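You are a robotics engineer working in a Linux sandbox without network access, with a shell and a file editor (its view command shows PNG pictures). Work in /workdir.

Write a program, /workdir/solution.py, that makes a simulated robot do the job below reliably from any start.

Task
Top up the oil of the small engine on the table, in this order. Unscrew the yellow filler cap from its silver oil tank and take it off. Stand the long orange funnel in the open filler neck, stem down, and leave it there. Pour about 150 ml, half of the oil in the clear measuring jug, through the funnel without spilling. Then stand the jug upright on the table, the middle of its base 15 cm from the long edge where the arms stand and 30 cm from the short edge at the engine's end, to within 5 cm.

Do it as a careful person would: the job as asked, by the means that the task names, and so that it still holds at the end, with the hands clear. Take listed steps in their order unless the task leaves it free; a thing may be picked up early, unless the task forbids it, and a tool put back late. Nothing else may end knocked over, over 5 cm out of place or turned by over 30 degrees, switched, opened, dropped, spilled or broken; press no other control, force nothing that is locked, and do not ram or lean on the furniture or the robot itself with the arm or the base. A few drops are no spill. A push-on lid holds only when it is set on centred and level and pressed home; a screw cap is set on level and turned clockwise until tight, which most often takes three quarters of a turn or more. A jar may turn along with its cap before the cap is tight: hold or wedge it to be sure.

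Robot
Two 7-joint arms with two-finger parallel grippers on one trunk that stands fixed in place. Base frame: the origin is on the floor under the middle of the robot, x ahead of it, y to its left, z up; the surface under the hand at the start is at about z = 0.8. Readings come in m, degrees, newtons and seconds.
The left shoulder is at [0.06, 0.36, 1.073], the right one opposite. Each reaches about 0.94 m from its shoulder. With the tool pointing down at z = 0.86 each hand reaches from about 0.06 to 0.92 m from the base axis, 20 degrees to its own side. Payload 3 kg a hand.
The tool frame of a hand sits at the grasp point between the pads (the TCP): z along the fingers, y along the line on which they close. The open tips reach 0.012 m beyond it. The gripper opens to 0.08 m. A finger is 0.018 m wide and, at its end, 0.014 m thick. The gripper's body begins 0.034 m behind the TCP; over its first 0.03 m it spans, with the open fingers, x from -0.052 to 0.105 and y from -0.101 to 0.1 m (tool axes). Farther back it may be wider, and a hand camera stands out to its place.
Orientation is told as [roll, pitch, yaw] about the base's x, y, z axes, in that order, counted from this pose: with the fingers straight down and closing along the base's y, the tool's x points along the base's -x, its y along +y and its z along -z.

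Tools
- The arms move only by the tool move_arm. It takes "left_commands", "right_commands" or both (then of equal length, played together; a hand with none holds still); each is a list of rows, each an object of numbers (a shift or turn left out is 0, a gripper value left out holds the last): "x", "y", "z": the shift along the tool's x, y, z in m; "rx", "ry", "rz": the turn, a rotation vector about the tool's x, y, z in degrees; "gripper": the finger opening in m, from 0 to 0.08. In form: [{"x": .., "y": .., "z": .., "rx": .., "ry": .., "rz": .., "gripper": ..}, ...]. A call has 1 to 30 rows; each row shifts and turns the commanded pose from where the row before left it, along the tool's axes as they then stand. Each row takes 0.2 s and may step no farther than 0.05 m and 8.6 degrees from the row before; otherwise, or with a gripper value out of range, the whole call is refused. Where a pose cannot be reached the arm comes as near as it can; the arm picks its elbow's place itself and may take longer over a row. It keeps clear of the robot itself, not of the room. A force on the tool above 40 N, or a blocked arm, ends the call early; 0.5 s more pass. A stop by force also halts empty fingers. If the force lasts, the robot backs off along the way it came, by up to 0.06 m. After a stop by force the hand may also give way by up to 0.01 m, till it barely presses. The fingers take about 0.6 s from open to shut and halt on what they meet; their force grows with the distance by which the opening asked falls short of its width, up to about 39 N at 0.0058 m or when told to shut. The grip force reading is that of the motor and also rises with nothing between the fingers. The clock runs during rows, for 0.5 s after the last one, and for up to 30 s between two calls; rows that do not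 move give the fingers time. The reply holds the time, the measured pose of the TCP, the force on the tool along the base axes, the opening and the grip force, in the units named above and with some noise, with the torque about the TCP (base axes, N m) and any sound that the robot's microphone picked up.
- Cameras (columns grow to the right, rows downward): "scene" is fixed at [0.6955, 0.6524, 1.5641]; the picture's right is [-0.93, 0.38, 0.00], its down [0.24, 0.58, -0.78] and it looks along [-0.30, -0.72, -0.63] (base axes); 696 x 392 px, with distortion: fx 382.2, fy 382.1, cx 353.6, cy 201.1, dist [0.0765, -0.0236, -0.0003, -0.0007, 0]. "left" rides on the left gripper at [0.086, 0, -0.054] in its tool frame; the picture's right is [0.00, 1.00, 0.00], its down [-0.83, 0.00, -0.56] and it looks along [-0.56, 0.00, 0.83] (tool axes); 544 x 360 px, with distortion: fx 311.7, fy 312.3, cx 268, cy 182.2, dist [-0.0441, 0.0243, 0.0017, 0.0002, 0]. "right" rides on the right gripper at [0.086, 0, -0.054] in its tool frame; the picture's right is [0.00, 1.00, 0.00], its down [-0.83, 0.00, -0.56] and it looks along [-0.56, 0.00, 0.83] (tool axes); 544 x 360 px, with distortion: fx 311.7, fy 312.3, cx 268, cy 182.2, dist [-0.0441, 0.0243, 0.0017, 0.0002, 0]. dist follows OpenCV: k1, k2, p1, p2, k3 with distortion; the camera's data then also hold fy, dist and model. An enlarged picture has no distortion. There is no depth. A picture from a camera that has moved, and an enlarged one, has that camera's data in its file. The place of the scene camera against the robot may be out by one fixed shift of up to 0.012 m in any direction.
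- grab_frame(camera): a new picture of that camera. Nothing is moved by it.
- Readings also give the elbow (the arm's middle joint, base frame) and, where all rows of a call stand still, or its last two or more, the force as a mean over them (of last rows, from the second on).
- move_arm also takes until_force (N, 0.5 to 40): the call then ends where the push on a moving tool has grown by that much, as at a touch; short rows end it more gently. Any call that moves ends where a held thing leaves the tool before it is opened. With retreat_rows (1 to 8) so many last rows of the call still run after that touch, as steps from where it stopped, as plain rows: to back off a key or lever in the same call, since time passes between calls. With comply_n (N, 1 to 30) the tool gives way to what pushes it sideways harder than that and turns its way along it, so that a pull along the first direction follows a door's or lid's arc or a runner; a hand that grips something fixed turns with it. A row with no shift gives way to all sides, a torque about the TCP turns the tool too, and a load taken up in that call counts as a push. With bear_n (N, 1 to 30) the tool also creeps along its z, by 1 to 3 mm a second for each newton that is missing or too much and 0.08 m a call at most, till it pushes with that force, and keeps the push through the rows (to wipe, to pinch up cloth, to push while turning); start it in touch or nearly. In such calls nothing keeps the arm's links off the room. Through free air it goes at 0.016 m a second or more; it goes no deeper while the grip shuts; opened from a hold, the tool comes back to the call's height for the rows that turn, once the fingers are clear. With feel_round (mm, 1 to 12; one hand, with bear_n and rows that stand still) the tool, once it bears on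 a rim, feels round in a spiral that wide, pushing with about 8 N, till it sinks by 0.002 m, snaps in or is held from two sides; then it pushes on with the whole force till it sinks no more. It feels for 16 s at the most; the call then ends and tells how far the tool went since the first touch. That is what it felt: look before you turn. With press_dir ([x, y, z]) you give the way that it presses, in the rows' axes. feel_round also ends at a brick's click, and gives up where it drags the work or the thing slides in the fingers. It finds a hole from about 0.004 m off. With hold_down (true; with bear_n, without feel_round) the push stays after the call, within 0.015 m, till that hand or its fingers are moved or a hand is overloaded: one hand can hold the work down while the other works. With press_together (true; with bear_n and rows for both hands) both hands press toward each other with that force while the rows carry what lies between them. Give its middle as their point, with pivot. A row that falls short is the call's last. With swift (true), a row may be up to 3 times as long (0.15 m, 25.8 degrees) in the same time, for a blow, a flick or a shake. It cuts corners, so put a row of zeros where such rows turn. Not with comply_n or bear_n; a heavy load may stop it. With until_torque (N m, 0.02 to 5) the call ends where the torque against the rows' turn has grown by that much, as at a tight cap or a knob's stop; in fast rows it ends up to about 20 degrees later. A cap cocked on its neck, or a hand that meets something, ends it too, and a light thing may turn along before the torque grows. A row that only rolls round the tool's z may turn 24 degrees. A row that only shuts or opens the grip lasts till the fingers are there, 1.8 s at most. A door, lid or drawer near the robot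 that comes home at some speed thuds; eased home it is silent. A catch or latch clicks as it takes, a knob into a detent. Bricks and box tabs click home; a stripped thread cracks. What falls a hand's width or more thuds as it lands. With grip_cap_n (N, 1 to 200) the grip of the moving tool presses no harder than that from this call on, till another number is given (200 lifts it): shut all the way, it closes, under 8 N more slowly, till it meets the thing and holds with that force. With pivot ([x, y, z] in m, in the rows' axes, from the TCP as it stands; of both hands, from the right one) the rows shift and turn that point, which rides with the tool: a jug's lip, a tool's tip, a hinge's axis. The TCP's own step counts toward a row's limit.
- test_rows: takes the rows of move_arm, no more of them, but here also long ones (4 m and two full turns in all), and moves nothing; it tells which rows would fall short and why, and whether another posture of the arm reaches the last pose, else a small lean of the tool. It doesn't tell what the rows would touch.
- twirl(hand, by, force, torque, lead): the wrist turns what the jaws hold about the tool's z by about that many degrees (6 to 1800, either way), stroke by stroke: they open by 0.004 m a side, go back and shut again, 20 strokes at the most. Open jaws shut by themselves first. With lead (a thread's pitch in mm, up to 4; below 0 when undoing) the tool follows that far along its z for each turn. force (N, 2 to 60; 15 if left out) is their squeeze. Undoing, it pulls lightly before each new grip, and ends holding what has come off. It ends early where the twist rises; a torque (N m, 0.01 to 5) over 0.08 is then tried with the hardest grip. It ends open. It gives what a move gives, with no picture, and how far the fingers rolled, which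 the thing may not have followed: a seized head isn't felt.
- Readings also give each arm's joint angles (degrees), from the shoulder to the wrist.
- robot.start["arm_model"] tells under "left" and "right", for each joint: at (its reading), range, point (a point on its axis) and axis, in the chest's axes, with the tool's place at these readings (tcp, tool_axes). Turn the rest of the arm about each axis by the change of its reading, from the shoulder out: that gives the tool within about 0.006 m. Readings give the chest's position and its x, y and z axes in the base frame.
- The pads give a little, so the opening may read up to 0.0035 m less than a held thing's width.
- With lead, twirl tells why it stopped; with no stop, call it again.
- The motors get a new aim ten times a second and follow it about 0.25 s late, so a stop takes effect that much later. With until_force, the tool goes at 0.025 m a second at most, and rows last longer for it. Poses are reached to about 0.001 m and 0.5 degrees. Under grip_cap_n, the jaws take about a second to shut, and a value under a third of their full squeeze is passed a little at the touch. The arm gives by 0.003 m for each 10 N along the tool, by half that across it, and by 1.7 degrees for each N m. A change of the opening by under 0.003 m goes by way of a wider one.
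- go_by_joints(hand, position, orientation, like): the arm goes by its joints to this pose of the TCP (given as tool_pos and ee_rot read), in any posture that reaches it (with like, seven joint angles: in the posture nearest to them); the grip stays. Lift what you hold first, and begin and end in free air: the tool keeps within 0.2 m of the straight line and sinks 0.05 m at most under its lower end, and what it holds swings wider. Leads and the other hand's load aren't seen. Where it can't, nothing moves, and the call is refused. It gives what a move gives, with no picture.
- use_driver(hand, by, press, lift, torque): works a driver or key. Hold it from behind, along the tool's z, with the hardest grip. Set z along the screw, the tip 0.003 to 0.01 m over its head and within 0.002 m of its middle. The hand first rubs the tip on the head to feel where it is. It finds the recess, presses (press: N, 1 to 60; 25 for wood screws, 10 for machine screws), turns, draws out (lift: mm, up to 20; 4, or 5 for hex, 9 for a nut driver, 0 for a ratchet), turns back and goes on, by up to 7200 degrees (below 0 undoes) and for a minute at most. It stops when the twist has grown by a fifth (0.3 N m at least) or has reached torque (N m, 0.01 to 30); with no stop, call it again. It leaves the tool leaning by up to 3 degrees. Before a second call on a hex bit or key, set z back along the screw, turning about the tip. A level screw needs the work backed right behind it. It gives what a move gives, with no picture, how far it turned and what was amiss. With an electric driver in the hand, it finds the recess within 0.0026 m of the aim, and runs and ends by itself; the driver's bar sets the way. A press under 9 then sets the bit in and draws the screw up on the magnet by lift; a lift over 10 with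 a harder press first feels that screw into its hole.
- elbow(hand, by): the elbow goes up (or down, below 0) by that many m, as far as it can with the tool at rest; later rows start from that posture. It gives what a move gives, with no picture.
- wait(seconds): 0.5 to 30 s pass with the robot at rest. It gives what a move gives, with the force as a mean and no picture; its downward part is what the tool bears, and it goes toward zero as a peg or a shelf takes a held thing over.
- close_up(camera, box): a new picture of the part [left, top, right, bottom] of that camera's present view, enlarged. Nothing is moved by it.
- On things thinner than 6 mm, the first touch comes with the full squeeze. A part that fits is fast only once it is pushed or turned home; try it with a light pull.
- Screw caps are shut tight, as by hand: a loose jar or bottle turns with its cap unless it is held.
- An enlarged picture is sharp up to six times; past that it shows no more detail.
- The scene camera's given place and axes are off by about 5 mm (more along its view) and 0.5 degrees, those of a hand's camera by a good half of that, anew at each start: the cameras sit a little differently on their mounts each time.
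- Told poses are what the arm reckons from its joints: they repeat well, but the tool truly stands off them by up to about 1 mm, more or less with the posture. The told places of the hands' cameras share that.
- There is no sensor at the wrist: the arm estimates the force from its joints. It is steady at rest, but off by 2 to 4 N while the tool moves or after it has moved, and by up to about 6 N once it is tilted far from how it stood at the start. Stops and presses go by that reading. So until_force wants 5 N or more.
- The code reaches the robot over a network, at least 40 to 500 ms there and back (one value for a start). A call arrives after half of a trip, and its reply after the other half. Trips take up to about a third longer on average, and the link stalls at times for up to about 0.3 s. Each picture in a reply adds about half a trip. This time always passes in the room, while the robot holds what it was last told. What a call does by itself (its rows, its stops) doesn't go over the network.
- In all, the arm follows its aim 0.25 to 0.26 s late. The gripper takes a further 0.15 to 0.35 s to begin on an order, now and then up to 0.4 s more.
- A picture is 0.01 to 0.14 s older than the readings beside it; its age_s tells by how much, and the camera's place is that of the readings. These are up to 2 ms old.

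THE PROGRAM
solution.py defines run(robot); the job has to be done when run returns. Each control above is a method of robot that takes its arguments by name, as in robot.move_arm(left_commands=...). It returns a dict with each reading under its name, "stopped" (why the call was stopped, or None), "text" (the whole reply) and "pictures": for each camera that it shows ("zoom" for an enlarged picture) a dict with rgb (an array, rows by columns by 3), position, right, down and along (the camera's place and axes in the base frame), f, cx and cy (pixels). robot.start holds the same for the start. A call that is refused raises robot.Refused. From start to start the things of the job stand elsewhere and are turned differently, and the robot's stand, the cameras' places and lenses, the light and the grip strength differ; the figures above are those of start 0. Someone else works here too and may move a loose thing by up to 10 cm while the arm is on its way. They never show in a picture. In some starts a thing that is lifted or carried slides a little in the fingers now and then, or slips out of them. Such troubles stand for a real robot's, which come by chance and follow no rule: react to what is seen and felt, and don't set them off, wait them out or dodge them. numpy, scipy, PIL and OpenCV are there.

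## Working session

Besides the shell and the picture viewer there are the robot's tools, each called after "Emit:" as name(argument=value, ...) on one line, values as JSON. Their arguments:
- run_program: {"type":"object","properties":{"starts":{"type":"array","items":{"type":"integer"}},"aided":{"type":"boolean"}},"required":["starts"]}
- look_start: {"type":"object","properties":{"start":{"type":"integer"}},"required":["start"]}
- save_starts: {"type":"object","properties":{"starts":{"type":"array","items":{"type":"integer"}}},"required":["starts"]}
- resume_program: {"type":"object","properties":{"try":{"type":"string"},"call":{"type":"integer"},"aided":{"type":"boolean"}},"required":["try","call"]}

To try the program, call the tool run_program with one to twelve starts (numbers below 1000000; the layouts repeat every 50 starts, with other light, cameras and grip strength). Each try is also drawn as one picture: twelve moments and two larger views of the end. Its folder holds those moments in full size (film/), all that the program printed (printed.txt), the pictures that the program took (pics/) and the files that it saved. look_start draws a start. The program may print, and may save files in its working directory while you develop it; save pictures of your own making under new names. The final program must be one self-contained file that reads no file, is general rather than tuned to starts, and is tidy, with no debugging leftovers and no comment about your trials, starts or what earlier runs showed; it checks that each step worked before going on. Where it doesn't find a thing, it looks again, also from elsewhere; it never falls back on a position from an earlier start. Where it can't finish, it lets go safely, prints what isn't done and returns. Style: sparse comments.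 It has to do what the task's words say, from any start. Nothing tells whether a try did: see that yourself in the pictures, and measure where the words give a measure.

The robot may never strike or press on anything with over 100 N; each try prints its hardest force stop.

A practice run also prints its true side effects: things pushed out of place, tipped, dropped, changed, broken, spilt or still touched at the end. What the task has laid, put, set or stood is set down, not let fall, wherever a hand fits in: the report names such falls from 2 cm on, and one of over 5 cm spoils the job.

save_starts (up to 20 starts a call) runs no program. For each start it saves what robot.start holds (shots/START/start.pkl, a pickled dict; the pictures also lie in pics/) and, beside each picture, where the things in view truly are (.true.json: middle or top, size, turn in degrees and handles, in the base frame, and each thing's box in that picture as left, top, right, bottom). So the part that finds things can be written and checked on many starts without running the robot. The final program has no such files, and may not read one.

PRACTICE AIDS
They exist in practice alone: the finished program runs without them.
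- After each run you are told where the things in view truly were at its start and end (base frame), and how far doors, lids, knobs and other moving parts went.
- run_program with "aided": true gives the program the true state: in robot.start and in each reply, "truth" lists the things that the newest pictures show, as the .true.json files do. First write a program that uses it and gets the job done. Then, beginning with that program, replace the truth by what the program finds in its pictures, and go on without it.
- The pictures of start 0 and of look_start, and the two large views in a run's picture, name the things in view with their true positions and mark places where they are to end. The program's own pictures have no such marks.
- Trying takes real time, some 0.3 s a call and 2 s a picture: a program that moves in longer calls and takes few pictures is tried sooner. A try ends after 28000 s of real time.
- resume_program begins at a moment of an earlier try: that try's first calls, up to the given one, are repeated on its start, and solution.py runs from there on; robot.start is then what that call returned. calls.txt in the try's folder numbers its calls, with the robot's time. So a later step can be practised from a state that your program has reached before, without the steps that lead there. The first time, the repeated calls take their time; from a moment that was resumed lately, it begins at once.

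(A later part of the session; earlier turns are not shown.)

View /workdir/view/sc0.png

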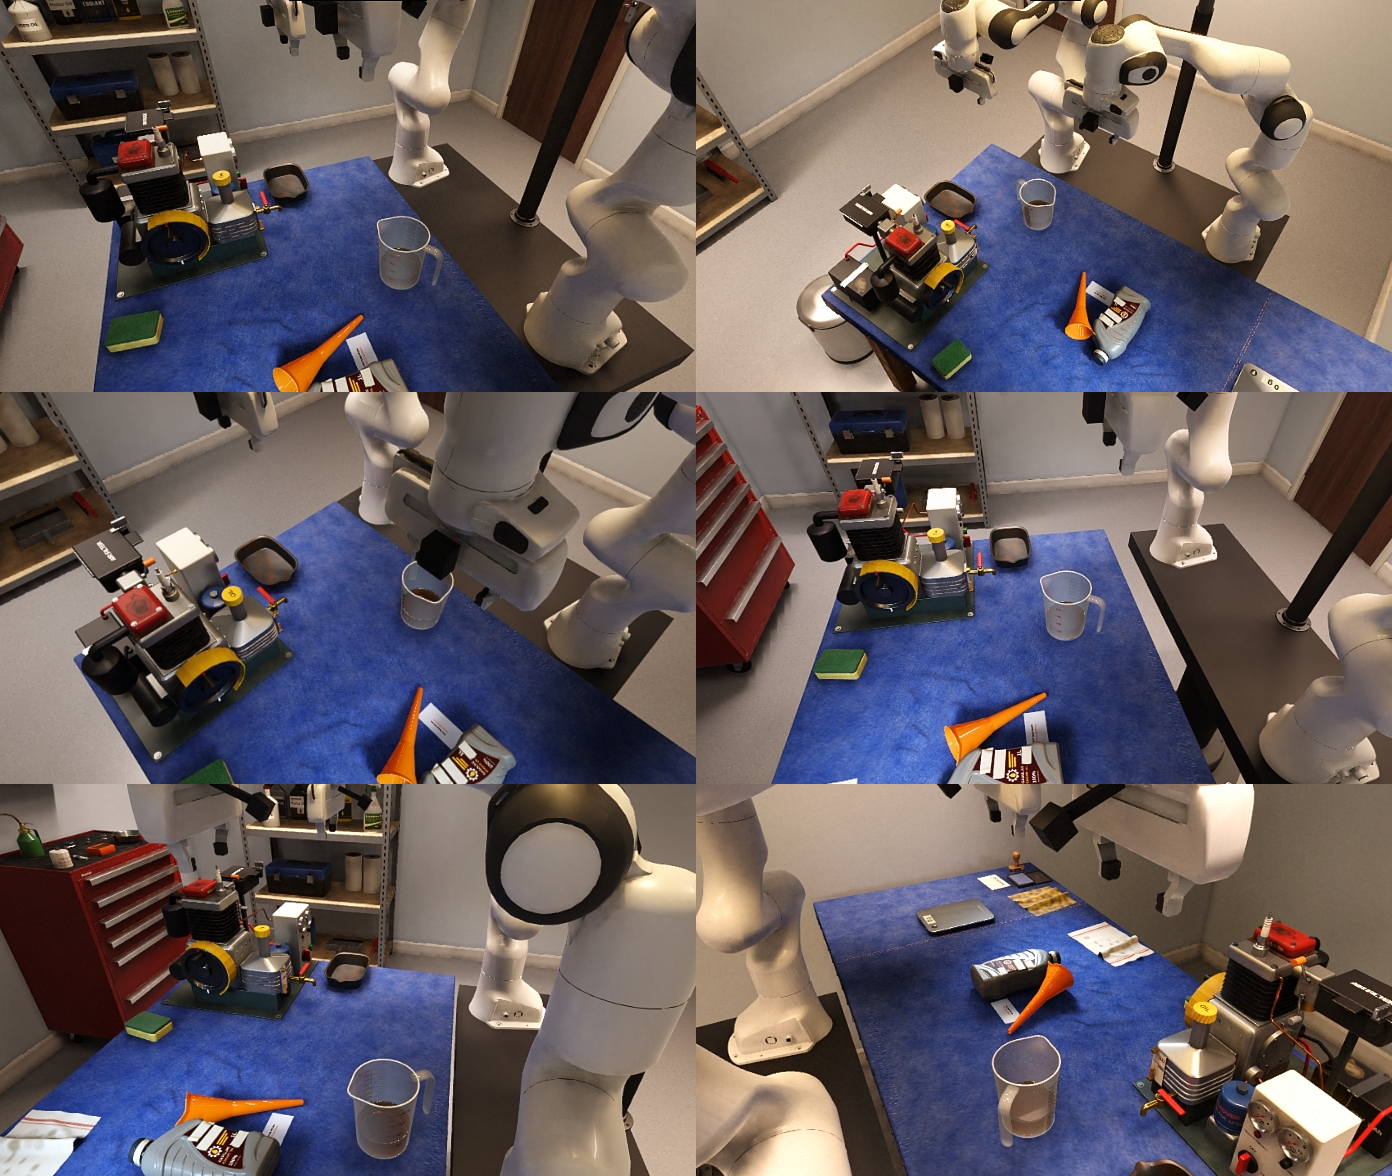

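View /workdir/view/sc1.png

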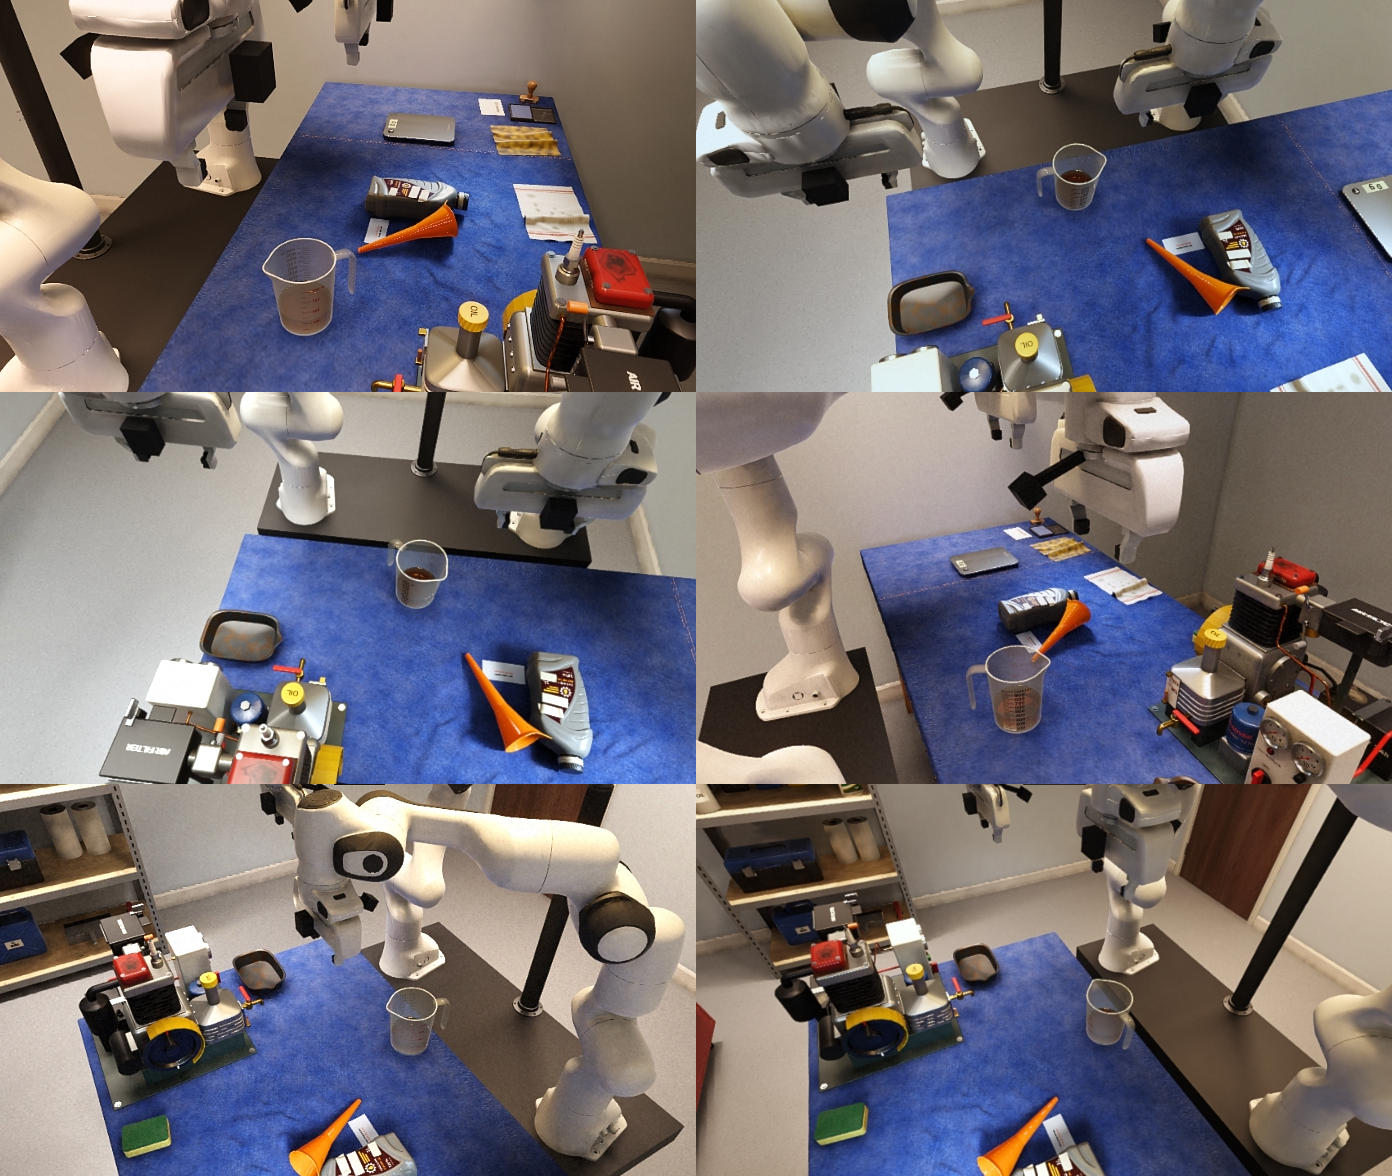

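```bash
cd /workdir; cat > dev/base.py <<'E'
import numpy as np, cv2, math, pickle
from scipy.spatial.transform import Rotation as Rot
R0 = np.diag([-1.0, 1.0, -1.0])
def rot_of(rpy): return Rot.from_euler('xyz', rpy, degrees=True).as_matrix() @ R0
def rpy_of(R): return Rot.from_matrix(R @ R0).as_euler('xyz', degrees=True)
def unit(v): v=np.asarray(v,float); return v/np.linalg.norm(v)
def frame(z, x):
    z=unit(z); x=np.asarray(x,float); x=unit(x-z*(x@z)); return np.column_stack([x,np.cross(z,x),z])
CAM=np.array([0.086,0,-0.054]); CAMR=np.array([[0,1,0],[-0.827,0,-0.562],[-0.562,0,0.827]]).T
def cam_pose(eye, target, down):
    a=unit(np.asarray(target,float)-eye); d=np.asarray(down,float); d=unit(d-a*(d@a)); r=np.cross(d,a)
    R=np.column_stack([r,d,a])@CAMR.T
    R=Rot.from_matrix(R).as_matrix()
    return np.asarray(eye)-R@CAM, R
class B:
    def __init__(s, robot): s.r=robot; s.last=robot.start; s.n=0
    def pose(s,h): return np.array(s.last[h+'_tool_pos']), rot_of(s.last[h+'_ee_rot'])
    def rows(s,p0,Ra,p1,Rb,step=0.04,ang=8):
        rv=Rot.from_matrix(Ra.T@Rb).as_rotvec()
        n=max(1,int(math.ceil(max(np.linalg.norm(p1-p0)/step,np.degrees(np.linalg.norm(rv))/ang))))
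        out=[];R=Ra
        for i in range(n):
            d=R.T@(p1-p0)/n; w=np.degrees(rv)/n
            out.append(dict(x=d[0],y=d[1],z=d[2],rx=w[0],ry=w[1],rz=w[2])); R=R@Rot.from_rotvec(rv/n).as_matrix()
        return [{k:float(v) for k,v in o.items()} for o in out]
    def move(s,h,p,R=None,step=0.04,ang=8,**kw):
        p0,Ra=s.pose(h); R=Ra if R is None else R
        rows=s.rows(p0,Ra,np.asarray(p,float),R,step,ang)
        for i in range(0,len(rows),30):
            s.last=s.r.move_arm(**{h+'_commands':rows[i:i+30]},**kw)
            if s.last['stopped']: print('STOP',s.last['stopped']); break
        q,Q=s.pose(h); print(h,'at',q,'err',np.round(q-p,4),round(np.degrees(Rot.from_matrix(Q.T@R).magnitude()),2),s.last[h+'_joint angles'],s.last[h+'_force'])
        return s.last
    def grip(s,h,w,**kw):
        s.last=s.r.move_arm(**{h+'_commands':[{'gripper':w}]},**kw); print('grip',s.last[h+'_opening'],s.last[h+'_grip_force']); return s.last
    def snap(s,cam,name,box=None):
        o=s.r.grab_frame(camera=cam) if box is None else s.r.close_up(camera=cam,box=box)
        p=o['pictures'][cam if box is None else 'zoom']
        pickle.dump(p,open(name+'.pkl','wb')); cv2.imwrite(name+'.png',p['rgb'][...,::-1]); return p
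def truth(o): return {t['name']:t for t in (o['truth']['things'] if isinstance(o['truth'],dict) else o['truth'])}
E
cat > dev/e1.py <<'E'
def run(robot):
    b=B(robot)
    print(robot.start['truth'])
    print([m for m in dir(robot) if not m.startswith('_')])
    b.snap('scene','s_engine',[100,90,320,300])
    b.snap('scene','s_jug',[360,200,470,300])
    cap=np.array([0.7,-0.17,1.02])
    p,R=cam_pose(np.array([0.5,-0.17,1.25]),cap,[0,0,1])
    o=b.move('right',p,R); print(o['text']); print(o.keys(), o['pictures'].keys())
    b.snap('right','cap1'); b.snap('right','cap1z',[180,100,360,260])
    p,R=cam_pose(np.array([0.68,-0.17,1.36]),cap,[1,0,0])
    b.move('right',p,R); b.snap('right','cap2'); b.snap('right','cap2z',[136,90,408,270])
    b.move('right',[0.45,-0.35,1.3],R0)
    f=np.array([0.584,0.243,0.82])
    p,R=cam_pose(np.array([0.55,0.243,1.15]),f,[1,0,0])
    b.move('left',p,R); b.snap('left','fun1'); b.snap('left','fun1z',[136,90,408,270])
    p,R=cam_pose(np.array([0.37,0.243,1.1]),f,[1,0,0])
    b.move('left',p,R); b.snap('left','fun2')
    j=np.array([0.332,0.111,0.87])
    p,R=cam_pose(np.array([0.31,0.13,1.22]),j,[1,0,0])
    b.move('left',p+[0,0,0.1],R); b.move('left',p,R); b.snap('left','jug1'); b.snap('left','jug1z',[136,90,408,270])
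    b.snap('scene','s2')
E
cat dev/base.py dev/e1.py > solution.py
```

```text
(no output)
```

Emit:
run_program(starts=[0], aided=true)

```text
start 0: the program ran to its end; ended at 15 s after 19 calls; force stops 0; side effects: none; picture: runs/003_start0/film.png
truly, at the start (base frame, m): engine oil sump middle [0.66, -0.17, 0.94], turned -90.0 degrees; long funnel middle [0.584, 0.243, 0.824], turned 118.0 degrees; oil filler neck top [0.7, -0.17, 0.947], turned -90.0 degrees; measuring jug middle [0.332, 0.111, 0.872], turned 122.0 degrees; table front strip top [0.305, 0.35, 0.8], turned -90.0 degrees; air filter latch middle [0.788, -0.378, 1.131], turned to 0.0 degrees (shut 0.0, open 90.0); oil filler cap middle [0.7, -0.17, 1.021], turned -90.0 degrees; throttle lever middle [0.798, -0.247, 1.127], turned to -0.0 degrees (shut 0.0, open 40.0); sooty spark plug middle [0.799, -0.17, 1.15], turned -90.0 degrees; air filter lid middle [0.831, -0.338, 1.118], turned to -0.0 degrees (shut 0.0, open 105.0); choke lever middle [0.798, -0.265, 1.047], turned to -0.0 degrees (shut 0.0, open 40.0); release button middle [0.653, -0.405, 0.928], slid to -0.0 (shut 0.0, open 0.004); oil drain valve middle [0.608, -0.216, 0.894], turned to 0.0 degrees (shut 0.0, open 90.0); used oil filter middle [0.705, -0.275, 0.896], turned -90.0 degrees; battery master switch middle [0.649, -0.351, 0.865], turned to 0.0 degrees (shut 0.0, open 90.0)
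truly, at the end (base frame, m): engine oil sump middle [0.66, -0.17, 0.94], turned -90.0 degrees; long funnel middle [0.584, 0.243, 0.824], turned 118.0 degrees; oil filler neck top [0.7, -0.17, 0.947], turned -90.0 degrees; measuring jug middle [0.332, 0.111, 0.872], turned 122.0 degrees; table front strip top [0.305, 0.35, 0.8], turned -90.0 degrees; air filter latch middle [0.788, -0.378, 1.131], turned to 0.0 degrees (shut 0.0, open 90.0); short tape strip middle [0.537, 0.34, 0.868], turned -93.0 degrees; oil type note middle [0.511, 0.266, 0.8], its own corners [[0.489, 0.314, 0.8], [0.488, 0.218, 0.802], [0.533, 0.218, 0.8], [0.534, 0.313, 0.8]], 100% lying open; throttle lever middle [0.798, -0.247, 1.127], turned to -0.0 degrees (shut 0.0, open 40.0); oil filler cap middle [0.7, -0.17, 1.021], turned -90.0 degrees; long tape strip middle [0.588, 0.348, 0.868], turned -93.0 degrees; kinked tape strip middle [0.612, 0.338, 0.867], turned -93.0 degrees; air filter lid middle [0.831, -0.338, 1.118], turned to -0.0 degrees (shut 0.0, open 105.0); sooty spark plug middle [0.799, -0.17, 1.15], turned -90.0 degrees; release button middle [0.653, -0.405, 0.928], slid to -0.0 (shut 0.0, open 0.004); taped engine oil bottle middle [0.595, 0.367, 0.835], turned -93.0 degrees
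truly, parts that move: air filter latch turns from 0 (shut) to 90 (open) degrees: 0 at the start, 0 to 0 on the way, 0 at the end; throttle lever turns from 0 (shut) to 40 (open) degrees: -0 at the start, -0 to -0 on the way, -0 at the end; air filter lid turns from 0 (shut) to 105 (open) degrees: -0 at the start, -0 to -0 on the way, -0 at the end; choke lever turns from 0 (shut) to 40 (open) degrees: -0 at the start, -0 to -0 on the way, -0 at the end; release button slides from 0 (shut) to 4 (open) mm: -0 at the start, -0 to -0 on the way, -0 at the end; oil drain valve turns from 0 (shut) to 90 (open) degrees: 0 at the start, 0 to 0 on the way, 0 at the end; battery master switch turns from 0 (shut) to 90 (open) degrees: 0 at the start, 0 to 0 on the way, 0 at the end; flywheel turns from 0 (shut) to 360 (open) degrees: 0 at the start, 0 to 0 on the way, 0 at the end
 0.884], 'now': 0.0, 'shut_open': [0.0, 90.0]}, {'name': 'used oil filter', 'centre': [0.705, -0.275, 0.896], 'size': [0.067, 0.067, 0.076], 'yaw': -90.0, 'tilt': 0, 'foot_top_z': [0.858, 0.934]}, {'name': 'battery master switch', 'centre': [0.649, -0.351, 0.865], 'handles': [[0.644, -0.351, 0.864]], 'moves': 'turns', 'axis': [1.0, 0.0, 0.0], 'pivot': [0.658, -0.351, 0.864], 'now': 0.0, 'shut_open': [0.0, 90.0]}]
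['Refused', 'start']
right at [ 0.5915 -0.1691  1.2071] err [-0.0003  0.0009  0.0005] 0.22 [7.4, -3.8, 12.7, 104.5, -1.7, 72.8, 20.5] [0.7, -0.5, 0.3]
time: 1.9
left_tool_pos: [0.4714, 0.1128, 1.365]
left_ee_rot: [0.0, 0.0, 0.0]
left_force: [0.0, -0.7, 0.4]
left_torque: [0.01, 0.05, -0.02]
left_opening: 0.08
left_grip_force: 0.1
left_joint angles: [24.2, -7.6, 5.9, 83.3, 0.8, 104.2, 30.4]
left_elbow: [0.092, 0.336, 1.3969]
right_tool_pos: [0.5915, -0.1691, 1.2071]
right_ee_rot: [-0.2, -6.9, 0.0]
right_force: [0.7, -0.5, 0.3]
right_torque: [0.09, -0.08, 0.0]
right_opening: 0.08
right_grip_force: 0.2
right_joint angles: [7.4, -3.8, 12.7, 104.5, -1.7, 72.8, 20.5]
right_elbow: [0.1161, -0.3341, 1.3942]
right joints allow a turn about the tool's z of: [90.0, -230.0]
chest position: [-0.0, -0.0001, 1.0729]
chest axes: [[1.0, 0.0, 0.0001], [0.0, 1.0, 0.0001], [-0.0001, -0.0001, 1.0]]
dict_keys(['stopped', 'text', 'time', 'left_tool_pos', 'left_ee_rot', 'left_force', 'left_torque', 'left_opening', 'left_grip_force', 'left_joint angles', 'left_elbow', 'right_tool_pos', 'right_ee_rot', 'right_force', 'right_torque', 'right_opening', 'right_grip_force', 'right_joint angles', 'right_elbow', "right joints allow a turn about the tool's z of", 'chest position', 'chest axes', 'truth', 'pictures']) dict_keys([])
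right at [ 0.6686 -0.1705  1.2423] err [-0.0576 -0.0005 -0.0273] 16.43 [10.5, 37.4, 11.9, 36.4, -2.3, 120.3, 19.9] [1.2, -0.6, -0.4]
right at [ 0.45   -0.3497  1.2996] err [ 0.      0.0003 -0.0004] 0.42 [-2.3, -27.5, 2.7, 112.4, 1.4, 95.4, 0.1] [2.0, -1.0, 0.3]
left at [0.5995 0.2424 1.0615] err [-0.0006 -0.0006 -0.0002] 0.28 [13.2, 19.3, -3.4, 91.4, 5.9, 97.3, 8.8] [1.5, 0.2, -0.1]
left at [0.4584 0.243  1.0506] err [-0.0005  0.     -0.0003] 0.41 [16.2, -23.3, 0.5, 146.8, -1.0, 53.5, 17.6] [1.4, 1.3, 0.4]
left at [0.356  0.125  1.2297] err [-0.0005 -0.0001 -0.0002] 0.64 [23.3, -16.5, 4.4, 111.9, 17.8, 110.1, 28.5] [1.2, 0.6, -0.3]
left at [0.3555 0.1249 1.1301] err [-0.001  -0.0002  0.0002] 0.49 [23.0, -15.9, 5.3, 125.7, 17.9, 96.8, 25.1] [1.1, 0.0, 0.2]
```

```bash
cd /workdir; ls -R runs/003_start0 | head -70; cat runs/003_start0/calls.txt | cut -c1-200
```

```text
runs/003_start0:
calls.txt
cap1.pkl
cap1.png
cap1z.pkl
cap1z.png
cap2.pkl
cap2.png
cap2z.pkl
cap2z.png
film
film.png
fun1.pkl
fun1.png
fun1z.pkl
fun1z.png
fun2.pkl
fun2.png
jug1.pkl
jug1.png
jug1z.pkl
jug1z.png
pics
printed.txt
s2.pkl
s2.png
s_engine.pkl
s_engine.png
s_jug.pkl
s_jug.png
solution.py

runs/003_start0/film:
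00_0s.png
01_0s.png
02_6s.png
03_6s.png
04_6s.png
05_13s.png
06_13s.png
07_15s.png
08_15s.png
09_15s.png
10_15s.png
11_15s.png

runs/003_start0/pics:
000_left.json
000_left.png
000_right.json
000_right.png
000_scene.json
000_scene.png
001_zoom.json
001_zoom.png
002_zoom.json
002_zoom.png
004_right.json
004_right.png
005_zoom.json
005_zoom.png
007_right.json
007_right.png
008_zoom.json
008_zoom.png
012_left.json
012_left.png
013_zoom.json
013_zoom.png
015_left.json
1 0.1 s close_up
2 0.2 s close_up
3 1.9 s move_arm
4 2.0 s grab_frame
5 2.2 s close_up
6 3.8 s move_arm
7 3.9 s grab_frame
8 4.1 s close_up
9 6.5 s move_arm
10 9.0 s move_arm
11 9.1 s grab_frame
12 9.3 s close_up
13 10.8 s move_arm
14 10.9 s grab_frame
15 12.8 s move_arm
16 14.1 s move_arm
17 14.2 s grab_frame
18 14.4 s close_up
19 14.5 s grab_frame
```

View /workdir/runs/003_start0/film.png

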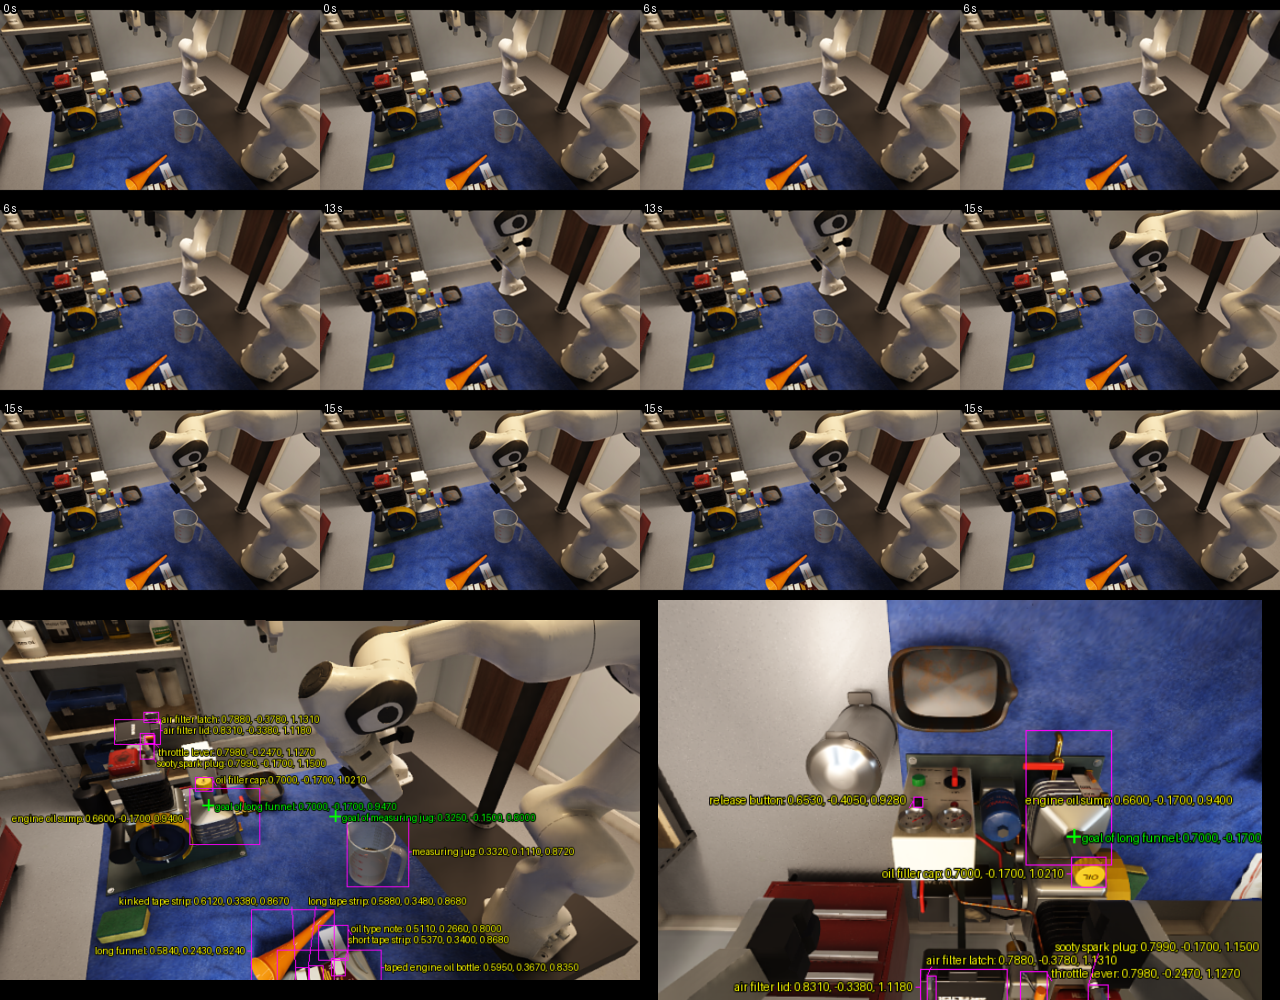

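```bash
cd /workdir; cat > dev/mont.py <<'E'
import sys
from PIL import Image, ImageDraw
out=sys.argv[1]; cols=int(sys.argv[2]); fs=sys.argv[3:]
ims=[Image.open(f).convert('RGB') for f in fs]
w=max(i.width for i in ims); h=max(i.height for i in ims)
W=Image.new('RGB',(w*cols,h*((len(ims)+cols-1)//cols)))
for k,i in enumerate(ims):
    ImageDraw.Draw(i).text((2,2),'/'.join(fs[k].split('/')[-2:]),fill=(0,255,0)); W.paste(i,((k%cols)*w,(k//cols)*h))
if W.width>1700: W=W.resize((1700,int(W.height*1700/W.width)),Image.LANCZOS)
W.save(out); print(W.size,[i.size for i in ims[:4]])
E
cd runs/003_start0; python3 ../../dev/mont.py ../../view/a.png 2 s_engine.png s_jug.png cap1z.png cap2z.png;  python3 ../../dev/mont.py ../../view/b.png 2 fun1z.png jug1z.png fun2.png jug1.png; cat pics/005_zoom.json; cat pics/001_zoom.json
```

```text
(1392, 780) [(696, 390), (696, 390), (544, 358), (544, 358)]
(1088, 720) [(544, 358), (544, 358), (544, 360), (544, 360)]
{"position": [0.5001, -0.1695, 1.2491], "right": [-0.0011, 1.0, -0.0003], "down": [0.7528, 0.001, 0.6583], "along": [0.6583, 0.0005, -0.7528], "f": 695.4, "cx": 267.4, "cy": 184.4, "age_s": 0.023}{"position": [0.6955, 0.6524, 1.5641], "right": [-0.925, 0.38, 0.0], "down": [0.2383, 0.5802, -0.7788], "along": [-0.296, -0.7204, -0.6272], "f": 713.1, "cx": 608.8, "cy": 205.8, "age_s": 0.033}
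```

View /workdir/view/a.png

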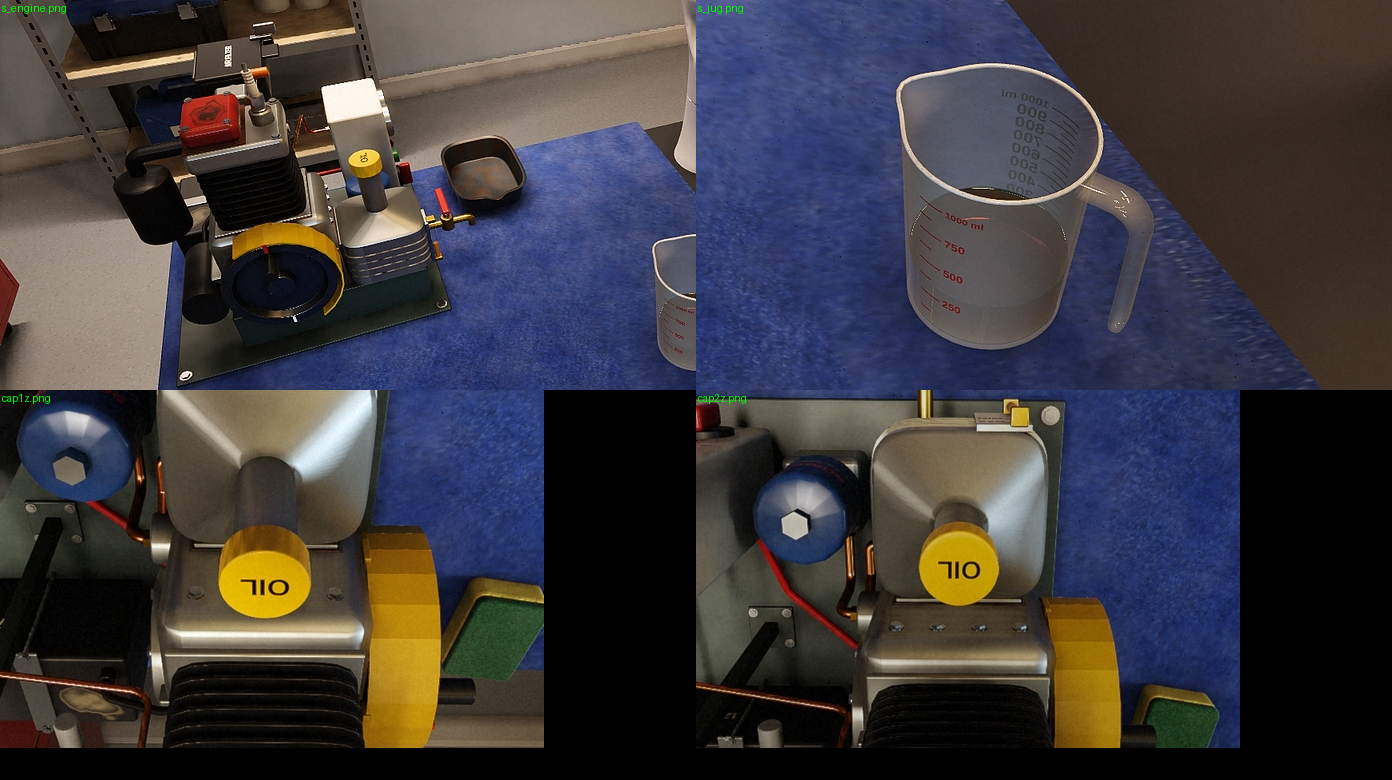

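View /workdir/view/b.png

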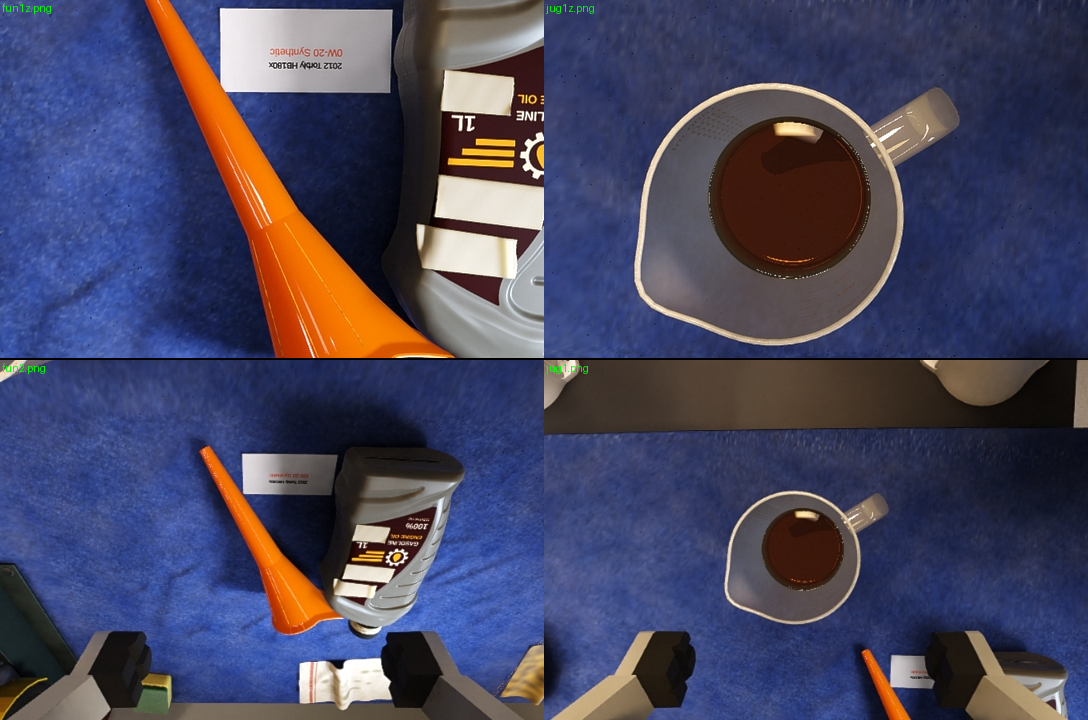

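```bash
cd /workdir; cat > dev/kin.py <<'E'
class Kin:
    def __init__(s, model, chest):
        s.at=np.radians(model['at']); s.lo,s.hi=np.radians(model['range']).T
        s.pt=np.array(model['point'])+chest; s.ax=np.array(model['axis']); s.ax/=np.linalg.norm(s.ax,axis=1)[:,None]
        s.tcp=np.array(model['tcp'])+chest; s.R=Rot.from_matrix(np.array(model['tool_axes']).T).as_matrix()
        s.K=np.array([[[0,-a[2],a[1]],[a[2],0,-a[0]],[-a[1],a[0],0]] for a in s.ax]); s.K2=s.K@s.K
    def fk(s,q):
        d=q-s.at; M=np.eye(3)+np.sin(d)[:,None,None]*s.K+(1-np.cos(d))[:,None,None]*s.K2
        R=np.eye(3); t=np.zeros(3); P=np.empty((7,3)); A=np.empty((7,3))
        for i in range(7):
            P[i]=R@s.pt[i]+t; A[i]=R@s.ax[i]; R=R@M[i]; t=P[i]-R@s.pt[i]
        return R@s.tcp+t, R@s.R, P, A
    def ik(s,p,R,q,iters=60,margin=np.radians(3),pull=0.0):
        q=np.clip(q,s.lo+margin,s.hi-margin); mid=(s.lo+s.hi)/2; half=(s.hi-s.lo)/2
        for it in range(iters):
            t,Q,P,A=s.fk(q); e=np.r_[p-t,0.3*cv2.Rodrigues(R@Q.T)[0].ravel()]
            n=np.linalg.norm(e)
            if n<3e-4 and (pull==0 or it>8): return q
            J=np.vstack([np.cross(A,t-P).T,0.3*A.T])
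            Ji=J.T@np.linalg.inv(J@J.T+(1e-5+0.02*n*n)*np.eye(6))
            dq=Ji@e
            if pull and it<iters-10: g=-pull*((q-mid)/half)**5; dq+=g-Ji@(J@g)
            dq*=min(1,0.5/np.abs(dq).max()); q=np.clip(q+dq,s.lo+margin,s.hi-margin)
        return None
    def margin(s,q): return np.degrees(np.minimum(q-s.lo,s.hi-q))
E
cat > dev/off.py <<'E'
exec(open('/workdir/dev/base.py').read()); exec(open('/workdir/dev/kin.py').read())
np.set_printoptions(precision=4,suppress=True,linewidth=170)
S=pickle.load(open('/workdir/shots/0/start.pkl','rb'))
K={h:Kin(S['arm_model'][h],np.array(S['chest position'])) for h in ('left','right')}
E
python3 - <<'E'
exec(open('/workdir/dev/off.py').read())
import time
p,R,P,A=K['right'].fk(np.radians([7.4, -3.8, 12.7, 104.5, -1.7, 72.8, 20.5])); print(p,rpy_of(R))
p,R,P,A=K['right'].fk(np.radians([10.5, 37.4, 11.9, 36.4, -2.3, 120.3, 19.9])); print(p,rpy_of(R),P, np.linalg.norm(P[5]-P[0]))
p,R,P,A=K['left'].fk(np.radians([23.0, -15.9, 5.3, 125.7, 17.9, 96.8, 25.1])); print(p,rpy_of(R))
for h in K:
    p,R,P,A=K[h].fk(np.zeros(7)); print(h,p,R,P,A,sep='\n')
t=time.time()
for i in range(20): q=K['right'].ik(np.array([0.7,-0.17,1.02]),R0,K['right'].at)
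print(time.time()-t,np.degrees(q))
E
```

```text
[ 0.592 -0.169  1.207] [-0.1106 -6.8672  0.0404]
[ 0.6684 -0.1709  1.2423] [ 0.1438 14.4471  0.0541] [[ 0.0601 -0.36    1.0729]
 [ 0.0601 -0.36    1.0729]
 [ 0.2488 -0.325   1.3239]
 [ 0.3088 -0.2966  1.2749]
 [ 0.6399 -0.2014  1.4634]
 [ 0.6399 -0.2014  1.4634]
 [ 0.6934 -0.1712  1.3392]] 0.7167866408146939
[0.3559 0.1251 1.1303] [-3.437  30.9669 -1.507 ]
left
[-0.0278  0.3601  1.9798]
[[ 1.      0.0001 -0.    ]
 [-0.0001  1.     -0.    ]
 [ 0.      0.      1.    ]]
[[ 0.0601  0.36    1.0729]
 [ 0.0601  0.36    1.0729]
 [ 0.0601  0.36    1.3889]
 [ 0.1426  0.36    1.3889]
 [ 0.0601  0.36    1.7729]
 [ 0.0601  0.36    1.7729]
 [-0.0279  0.3601  1.8798]]
[[ 0.      0.     -1.    ]
 [-0.      1.      0.    ]
 [ 0.0001  0.     -1.    ]
 [ 0.0001  1.     -0.    ]
 [ 0.      0.     -1.    ]
 [ 0.0001  1.      0.    ]
 [ 0.      0.     -1.    ]]
right
[-0.0279 -0.36    1.9798]
[[ 1.     -0.      0.    ]
 [ 0.      1.     -0.0001]
 [-0.      0.0001  1.    ]]
[[ 0.0601 -0.36    1.0729]
 [ 0.0601 -0.36    1.0729]
 [ 0.0601 -0.36    1.3889]
 [ 0.1426 -0.36    1.3889]
 [ 0.0601 -0.36    1.7728]
 [ 0.0601 -0.36    1.7728]
 [-0.028  -0.3601  1.8798]]
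[[ 0.      0.      1.    ]
 [ 0.0001  1.      0.    ]
 [ 0.     -0.      1.    ]
 [-0.      1.     -0.    ]
 [-0.     -0.0001  1.    ]
 [-0.0001  1.      0.0001]
 [ 0.     -0.0001  1.    ]]
0.013887166976928711 [ 6.8822 23.6621 11.3228 94.1124 -5.0901 62.729  19.6129]
```

```bash
cd /workdir; cat >> dev/kin.py <<'E'
def goq(b,h,p,R,seeds=20):
    k=Kin(b.r.start['arm_model'][h],np.array(b.r.start['chest position'])) if not hasattr(b,'K') else b.K[h]
    q0=np.radians(b.last[h+'_joint angles']); rng=np.random.default_rng(0); best=None
    for i in range(seeds):
        q=k.ik(np.asarray(p,float),R,q0+rng.normal(size=7)*0.6*(i>0),pull=0.1)
        if q is None: continue
        c=np.abs(q-q0).sum()+0.05*np.maximum(0,20-k.margin(q)).sum()
        if best is None or c<best[0]: best=(c,q)
    if best is None: print('no ik',h,p); return False
    try:
        b.last=b.r.go_by_joints(hand=h,position=[float(v) for v in p],orientation=[float(v) for v in rpy_of(R)],like=[float(v) for v in np.degrees(best[1])])
    except b.r.Refused as e:
        print('refused',e); return False
    q,Q=b.pose(h); print('goq',h,q,np.round(q-p,4),'want',np.round(np.degrees(best[1])),'got',b.last[h+'_joint angles'],b.last['stopped'],b.last['time']); return True
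E
cat > dev/e2.py <<'E'
def run(robot):
    b=B(robot)
    def view(h,name,eye,tgt,down,box=None):
        p,R=cam_pose(np.array(eye,float),tgt,down)
        if goq(b,h,p,R):
            b.snap(h,name)
            for i,bx in enumerate(box or []): b.snap(h,name+'z%d'%i,bx)
    j=np.array([0.485,-0.012,0.872]); az=lambda a:np.array([math.cos(math.radians(a)),math.sin(math.radians(a)),0])
    mid=[136,90,408,270]
    b.move('left',[0.45,0.35,1.35],R0)
    view('right','jtop',j+[0,0,0.40],j,az(40),[mid])
    view('right','jside',j-0.25*az(55)+[0,0,0.01],j,[0,0,1],[[120,70,420,290]])
    view('right','jside2',j-0.25*az(55)+[0,0,0.073],j+[0,0,0.073],[0,0,1],[[120,140,420,340],[120,20,420,220]])
    b.move('right',b.pose('right')[0]+[0,0,0.25]); view('right','cap0',[0.6,-0.17,1.3],[0.8,-0.17,1.03],[1,0,0],[mid])
    goq(b,'right',[0.4,-0.4,1.3],R0)
    view('left','jback',j+0.25*az(145)+[0,0,0.1],j,[0,0,1],[mid])
    b.move('left',b.pose('left')[0]+[0,0,0.2])
    view('left','ftop',[0.64,0.24,1.15],[0.684,0.242,0.82],az(-20),[[110,50,430,310]])
    view('left','eng',[0.72,0.12,1.1],[0.83,-0.17,1.05],[0,0,1],[mid])
    view('left','eng2',[0.6,0.0,1.25],[0.83,-0.17,1.05],[0,0,1],[mid])
E
cat dev/base.py dev/kin.py dev/e2.py > solution.py
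```

```text
(no output)
```

Emit:
run_program(starts=[3], aided=true)

```text
start 3: the program ran to its end; ended at 34 s after 29 calls; force stops 0; side effects: none; picture: runs/004_start3/film.png
truly, at the start (base frame, m): engine oil sump middle [0.76, -0.17, 0.94], turned -90.0 degrees; long funnel middle [0.684, 0.242, 0.824], turned 118.0 degrees; oil filler neck top [0.8, -0.17, 0.947], turned -90.0 degrees; measuring jug middle [0.485, -0.012, 0.872], turned 145.0 degrees; table front strip top [0.405, 0.35, 0.8], turned -90.0 degrees; air filter latch middle [0.887, -0.378, 1.131], turned to 0.0 degrees (shut 0.0, open 90.0); throttle lever middle [0.898, -0.247, 1.127], turned to -0.0 degrees (shut 0.0, open 40.0); sooty spark plug middle [0.899, -0.17, 1.15], turned -90.0 degrees; oil filler cap middle [0.8, -0.17, 1.021], turned -90.0 degrees; air filter lid middle [0.931, -0.338, 1.118], turned to -0.0 degrees (shut 0.0, open 105.0); choke lever middle [0.898, -0.266, 1.047], turned to -0.0 degrees (shut 0.0, open 40.0); release button middle [0.752, -0.405, 0.928], slid to -0.0 (shut 0.0, open 0.004); oil drain valve middle [0.708, -0.216, 0.894], turned to 0.0 degrees (shut 0.0, open 90.0)
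truly, at the end (base frame, m): engine oil sump middle [0.76, -0.17, 0.94], turned -90.0 degrees; long funnel middle [0.684, 0.242, 0.824], turned 118.0 degrees; oil filler neck top [0.8, -0.17, 0.947], turned -90.0 degrees; measuring jug middle [0.485, -0.012, 0.872], turned 145.0 degrees; table front strip top [0.405, 0.35, 0.8], turned -90.0 degrees; sooty spark plug middle [0.899, -0.17, 1.15], turned -90.0 degrees; oil filler cap middle [0.8, -0.17, 1.021], turned -90.0 degrees; throttle lever middle [0.898, -0.247, 1.127], turned to -0.0 degrees (shut 0.0, open 40.0); choke lever middle [0.898, -0.266, 1.047], turned to -0.0 degrees (shut 0.0, open 40.0); oil drain valve middle [0.708, -0.216, 0.894], turned to 0.0 degrees (shut 0.0, open 90.0); flywheel middle [0.932, -0.087, 0.933], turned to 0.0 degrees (shut 0.0, open 360.0); air filter lid middle [0.931, -0.338, 1.118], turned to -0.0 degrees (shut 0.0, open 105.0); air filter latch middle [0.887, -0.378, 1.131], turned to 0.0 degrees (shut 0.0, open 90.0); used oil filter middle [0.805, -0.275, 0.896], turned -90.0 degrees
truly, parts that move: air filter latch turns from 0 (shut) to 90 (open) degrees: 0 at the start, 0 to 0 on the way, 0 at the end; throttle lever turns from 0 (shut) to 40 (open) degrees: -0 at the start, -0 to -0 on the way, -0 at the end; air filter lid turns from 0 (shut) to 105 (open) degrees: -0 at the start, -0 to -0 on the way, -0 at the end; choke lever turns from 0 (shut) to 40 (open) degrees: -0 at the start, -0 to -0 on the way, -0 at the end; release button slides from 0 (shut) to 4 (open) mm: -0 at the start, -0 to -0 on the way, -0 at the end; oil drain valve turns from 0 (shut) to 90 (open) degrees: 0 at the start, 0 to 0 on the way, 0 at the end; battery master switch turns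 from 0 (shut) to 90 (open) degrees: 0 at the start, 0 to 0 on the way, 0 at the end; flywheel turns from 0 (shut) to 360 (open) degrees: 0 at the start, 0 to 0 on the way, 0 at the end
left at [0.4497 0.3499 1.3499] err [-0.0003 -0.0001 -0.0001] 0.14 [11.6, -24.8, -7.0, 102.2, -2.9, 102.3, 4.5] [0.9, 0.8, 0.0]
goq right [0.5161 0.0153 1.1795] [-0.0001  0.0011  0.0005] want [ 39.  40.   1.  42.  -1. 132.  -0.] got [38.7, 39.9, 2.1, 41.6, -1.7, 132.6, -0.3] None 3.7
goq right [ 0.3954 -0.1393  0.9187] [-0.0004  0.     -0.0003] want [  43.  -12.  -13.  162.  138.   27. -158.] got [43.8, -11.9, -13.1, 161.7, 138.1, 26.6, -158.4] None 8.6
goq right [ 0.3941 -0.1406  0.9857] [-0.0008  0.     -0.0001] want [  46.  -25.  -13.  163.  129.   17. -146.] got [42.7, -24.9, -9.2, 163.2, 127.7, 18.7, -144.4] None 10.1
right at [ 0.3943 -0.1416  1.2358] err [ 0.0002 -0.001   0.0001] 0.28 [26.5, -53.4, 3.2, 157.6, 48.3, 31.8, -57.2] [1.5, 1.4, -0.8]
goq right [ 0.6883 -0.1697  1.2495] [ 0.0002  0.0003 -0.    ] want [ 26.  20. -13.  66.   4.  92.  15.] got [24.4, 19.7, -9.8, 66.4, 2.5, 91.9, 15.4] None 16.0
goq right [ 0.3999 -0.4001  1.2995] [-0.0001 -0.0001 -0.0005] want [ 19. -38. -16. 118. -10.  98.   5.] got [17.9, -37.6, -15.4, 118.4, -9.4, 98.0, 4.3] None 18.8
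goq left [0.3635 0.0735 0.9754] [0.0001 0.0003 0.0001] want [ 26. -20.  20. 171.  -1.  -5.  13.] got [26.1, -19.9, 18.7, 170.7, -4.2, -5.3, 15.1] None 22.1
left at [0.3628 0.0732 1.1763] err [-0.0007 -0.0003  0.0009] 0.1 [35.8, -44.2, 8.3, 154.4, 1.8, 35.9, 7.5] [1.6, -1.1, 1.6]
goq left [0.6903 0.2267 1.0621] [ 0.0001  0.0002 -0.0007] want [  9.  40.   8.  58. -10. 109.  -4.] got [10.3, 40.0, 6.1, 58.8, -8.9, 108.2, -4.2] None 27.5
goq left [0.7548 0.028  1.1256] [-0.0001 -0.0001  0.0001] want [ 11.  25.  12.  88.  44.  42. -76.] got [10.5, 25.4, 12.7, 88.0, 44.1, 42.3, -75.4] None 30.3
goq left [ 0.6804 -0.0594  1.2299] [ 0.0003 -0.0002 -0.0002] want [24. 25. 14. 68. -6. 67.  0.] got [24.0, 24.7, 13.5, 68.5, -5.6, 66.4, 0.0] None 33.2
```

```bash
cd /workdir; ls runs; cd runs/*_start3; ls *.png
```

```text
003_start0
004_start3
cap0.png
cap0z0.png
eng.png
eng2.png
eng2z0.png
engz0.png
film.png
ftop.png
ftopz0.png
jback.png
jbackz0.png
jside.png
jside2.png
jside2z0.png
jside2z1.png
jsidez0.png
jtop.png
jtopz0.png
```

```bash
cd /workdir/runs/004_start3; python3 ../../dev/mont.py ../../view/a.png 3 jtopz0.png jside.png jsidez0.png jside2z0.png jside2z1.png jbackz0.png;  python3 ../../dev/mont.py ../../view/b.png 3 cap0.png cap0z0.png ftopz0.png eng.png engz0.png eng2z0.png
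```

```text
(1632, 720) [(544, 358), (544, 360), (544, 358), (544, 358)]
(1632, 720) [(544, 360), (544, 358), (544, 358), (544, 360)]
```

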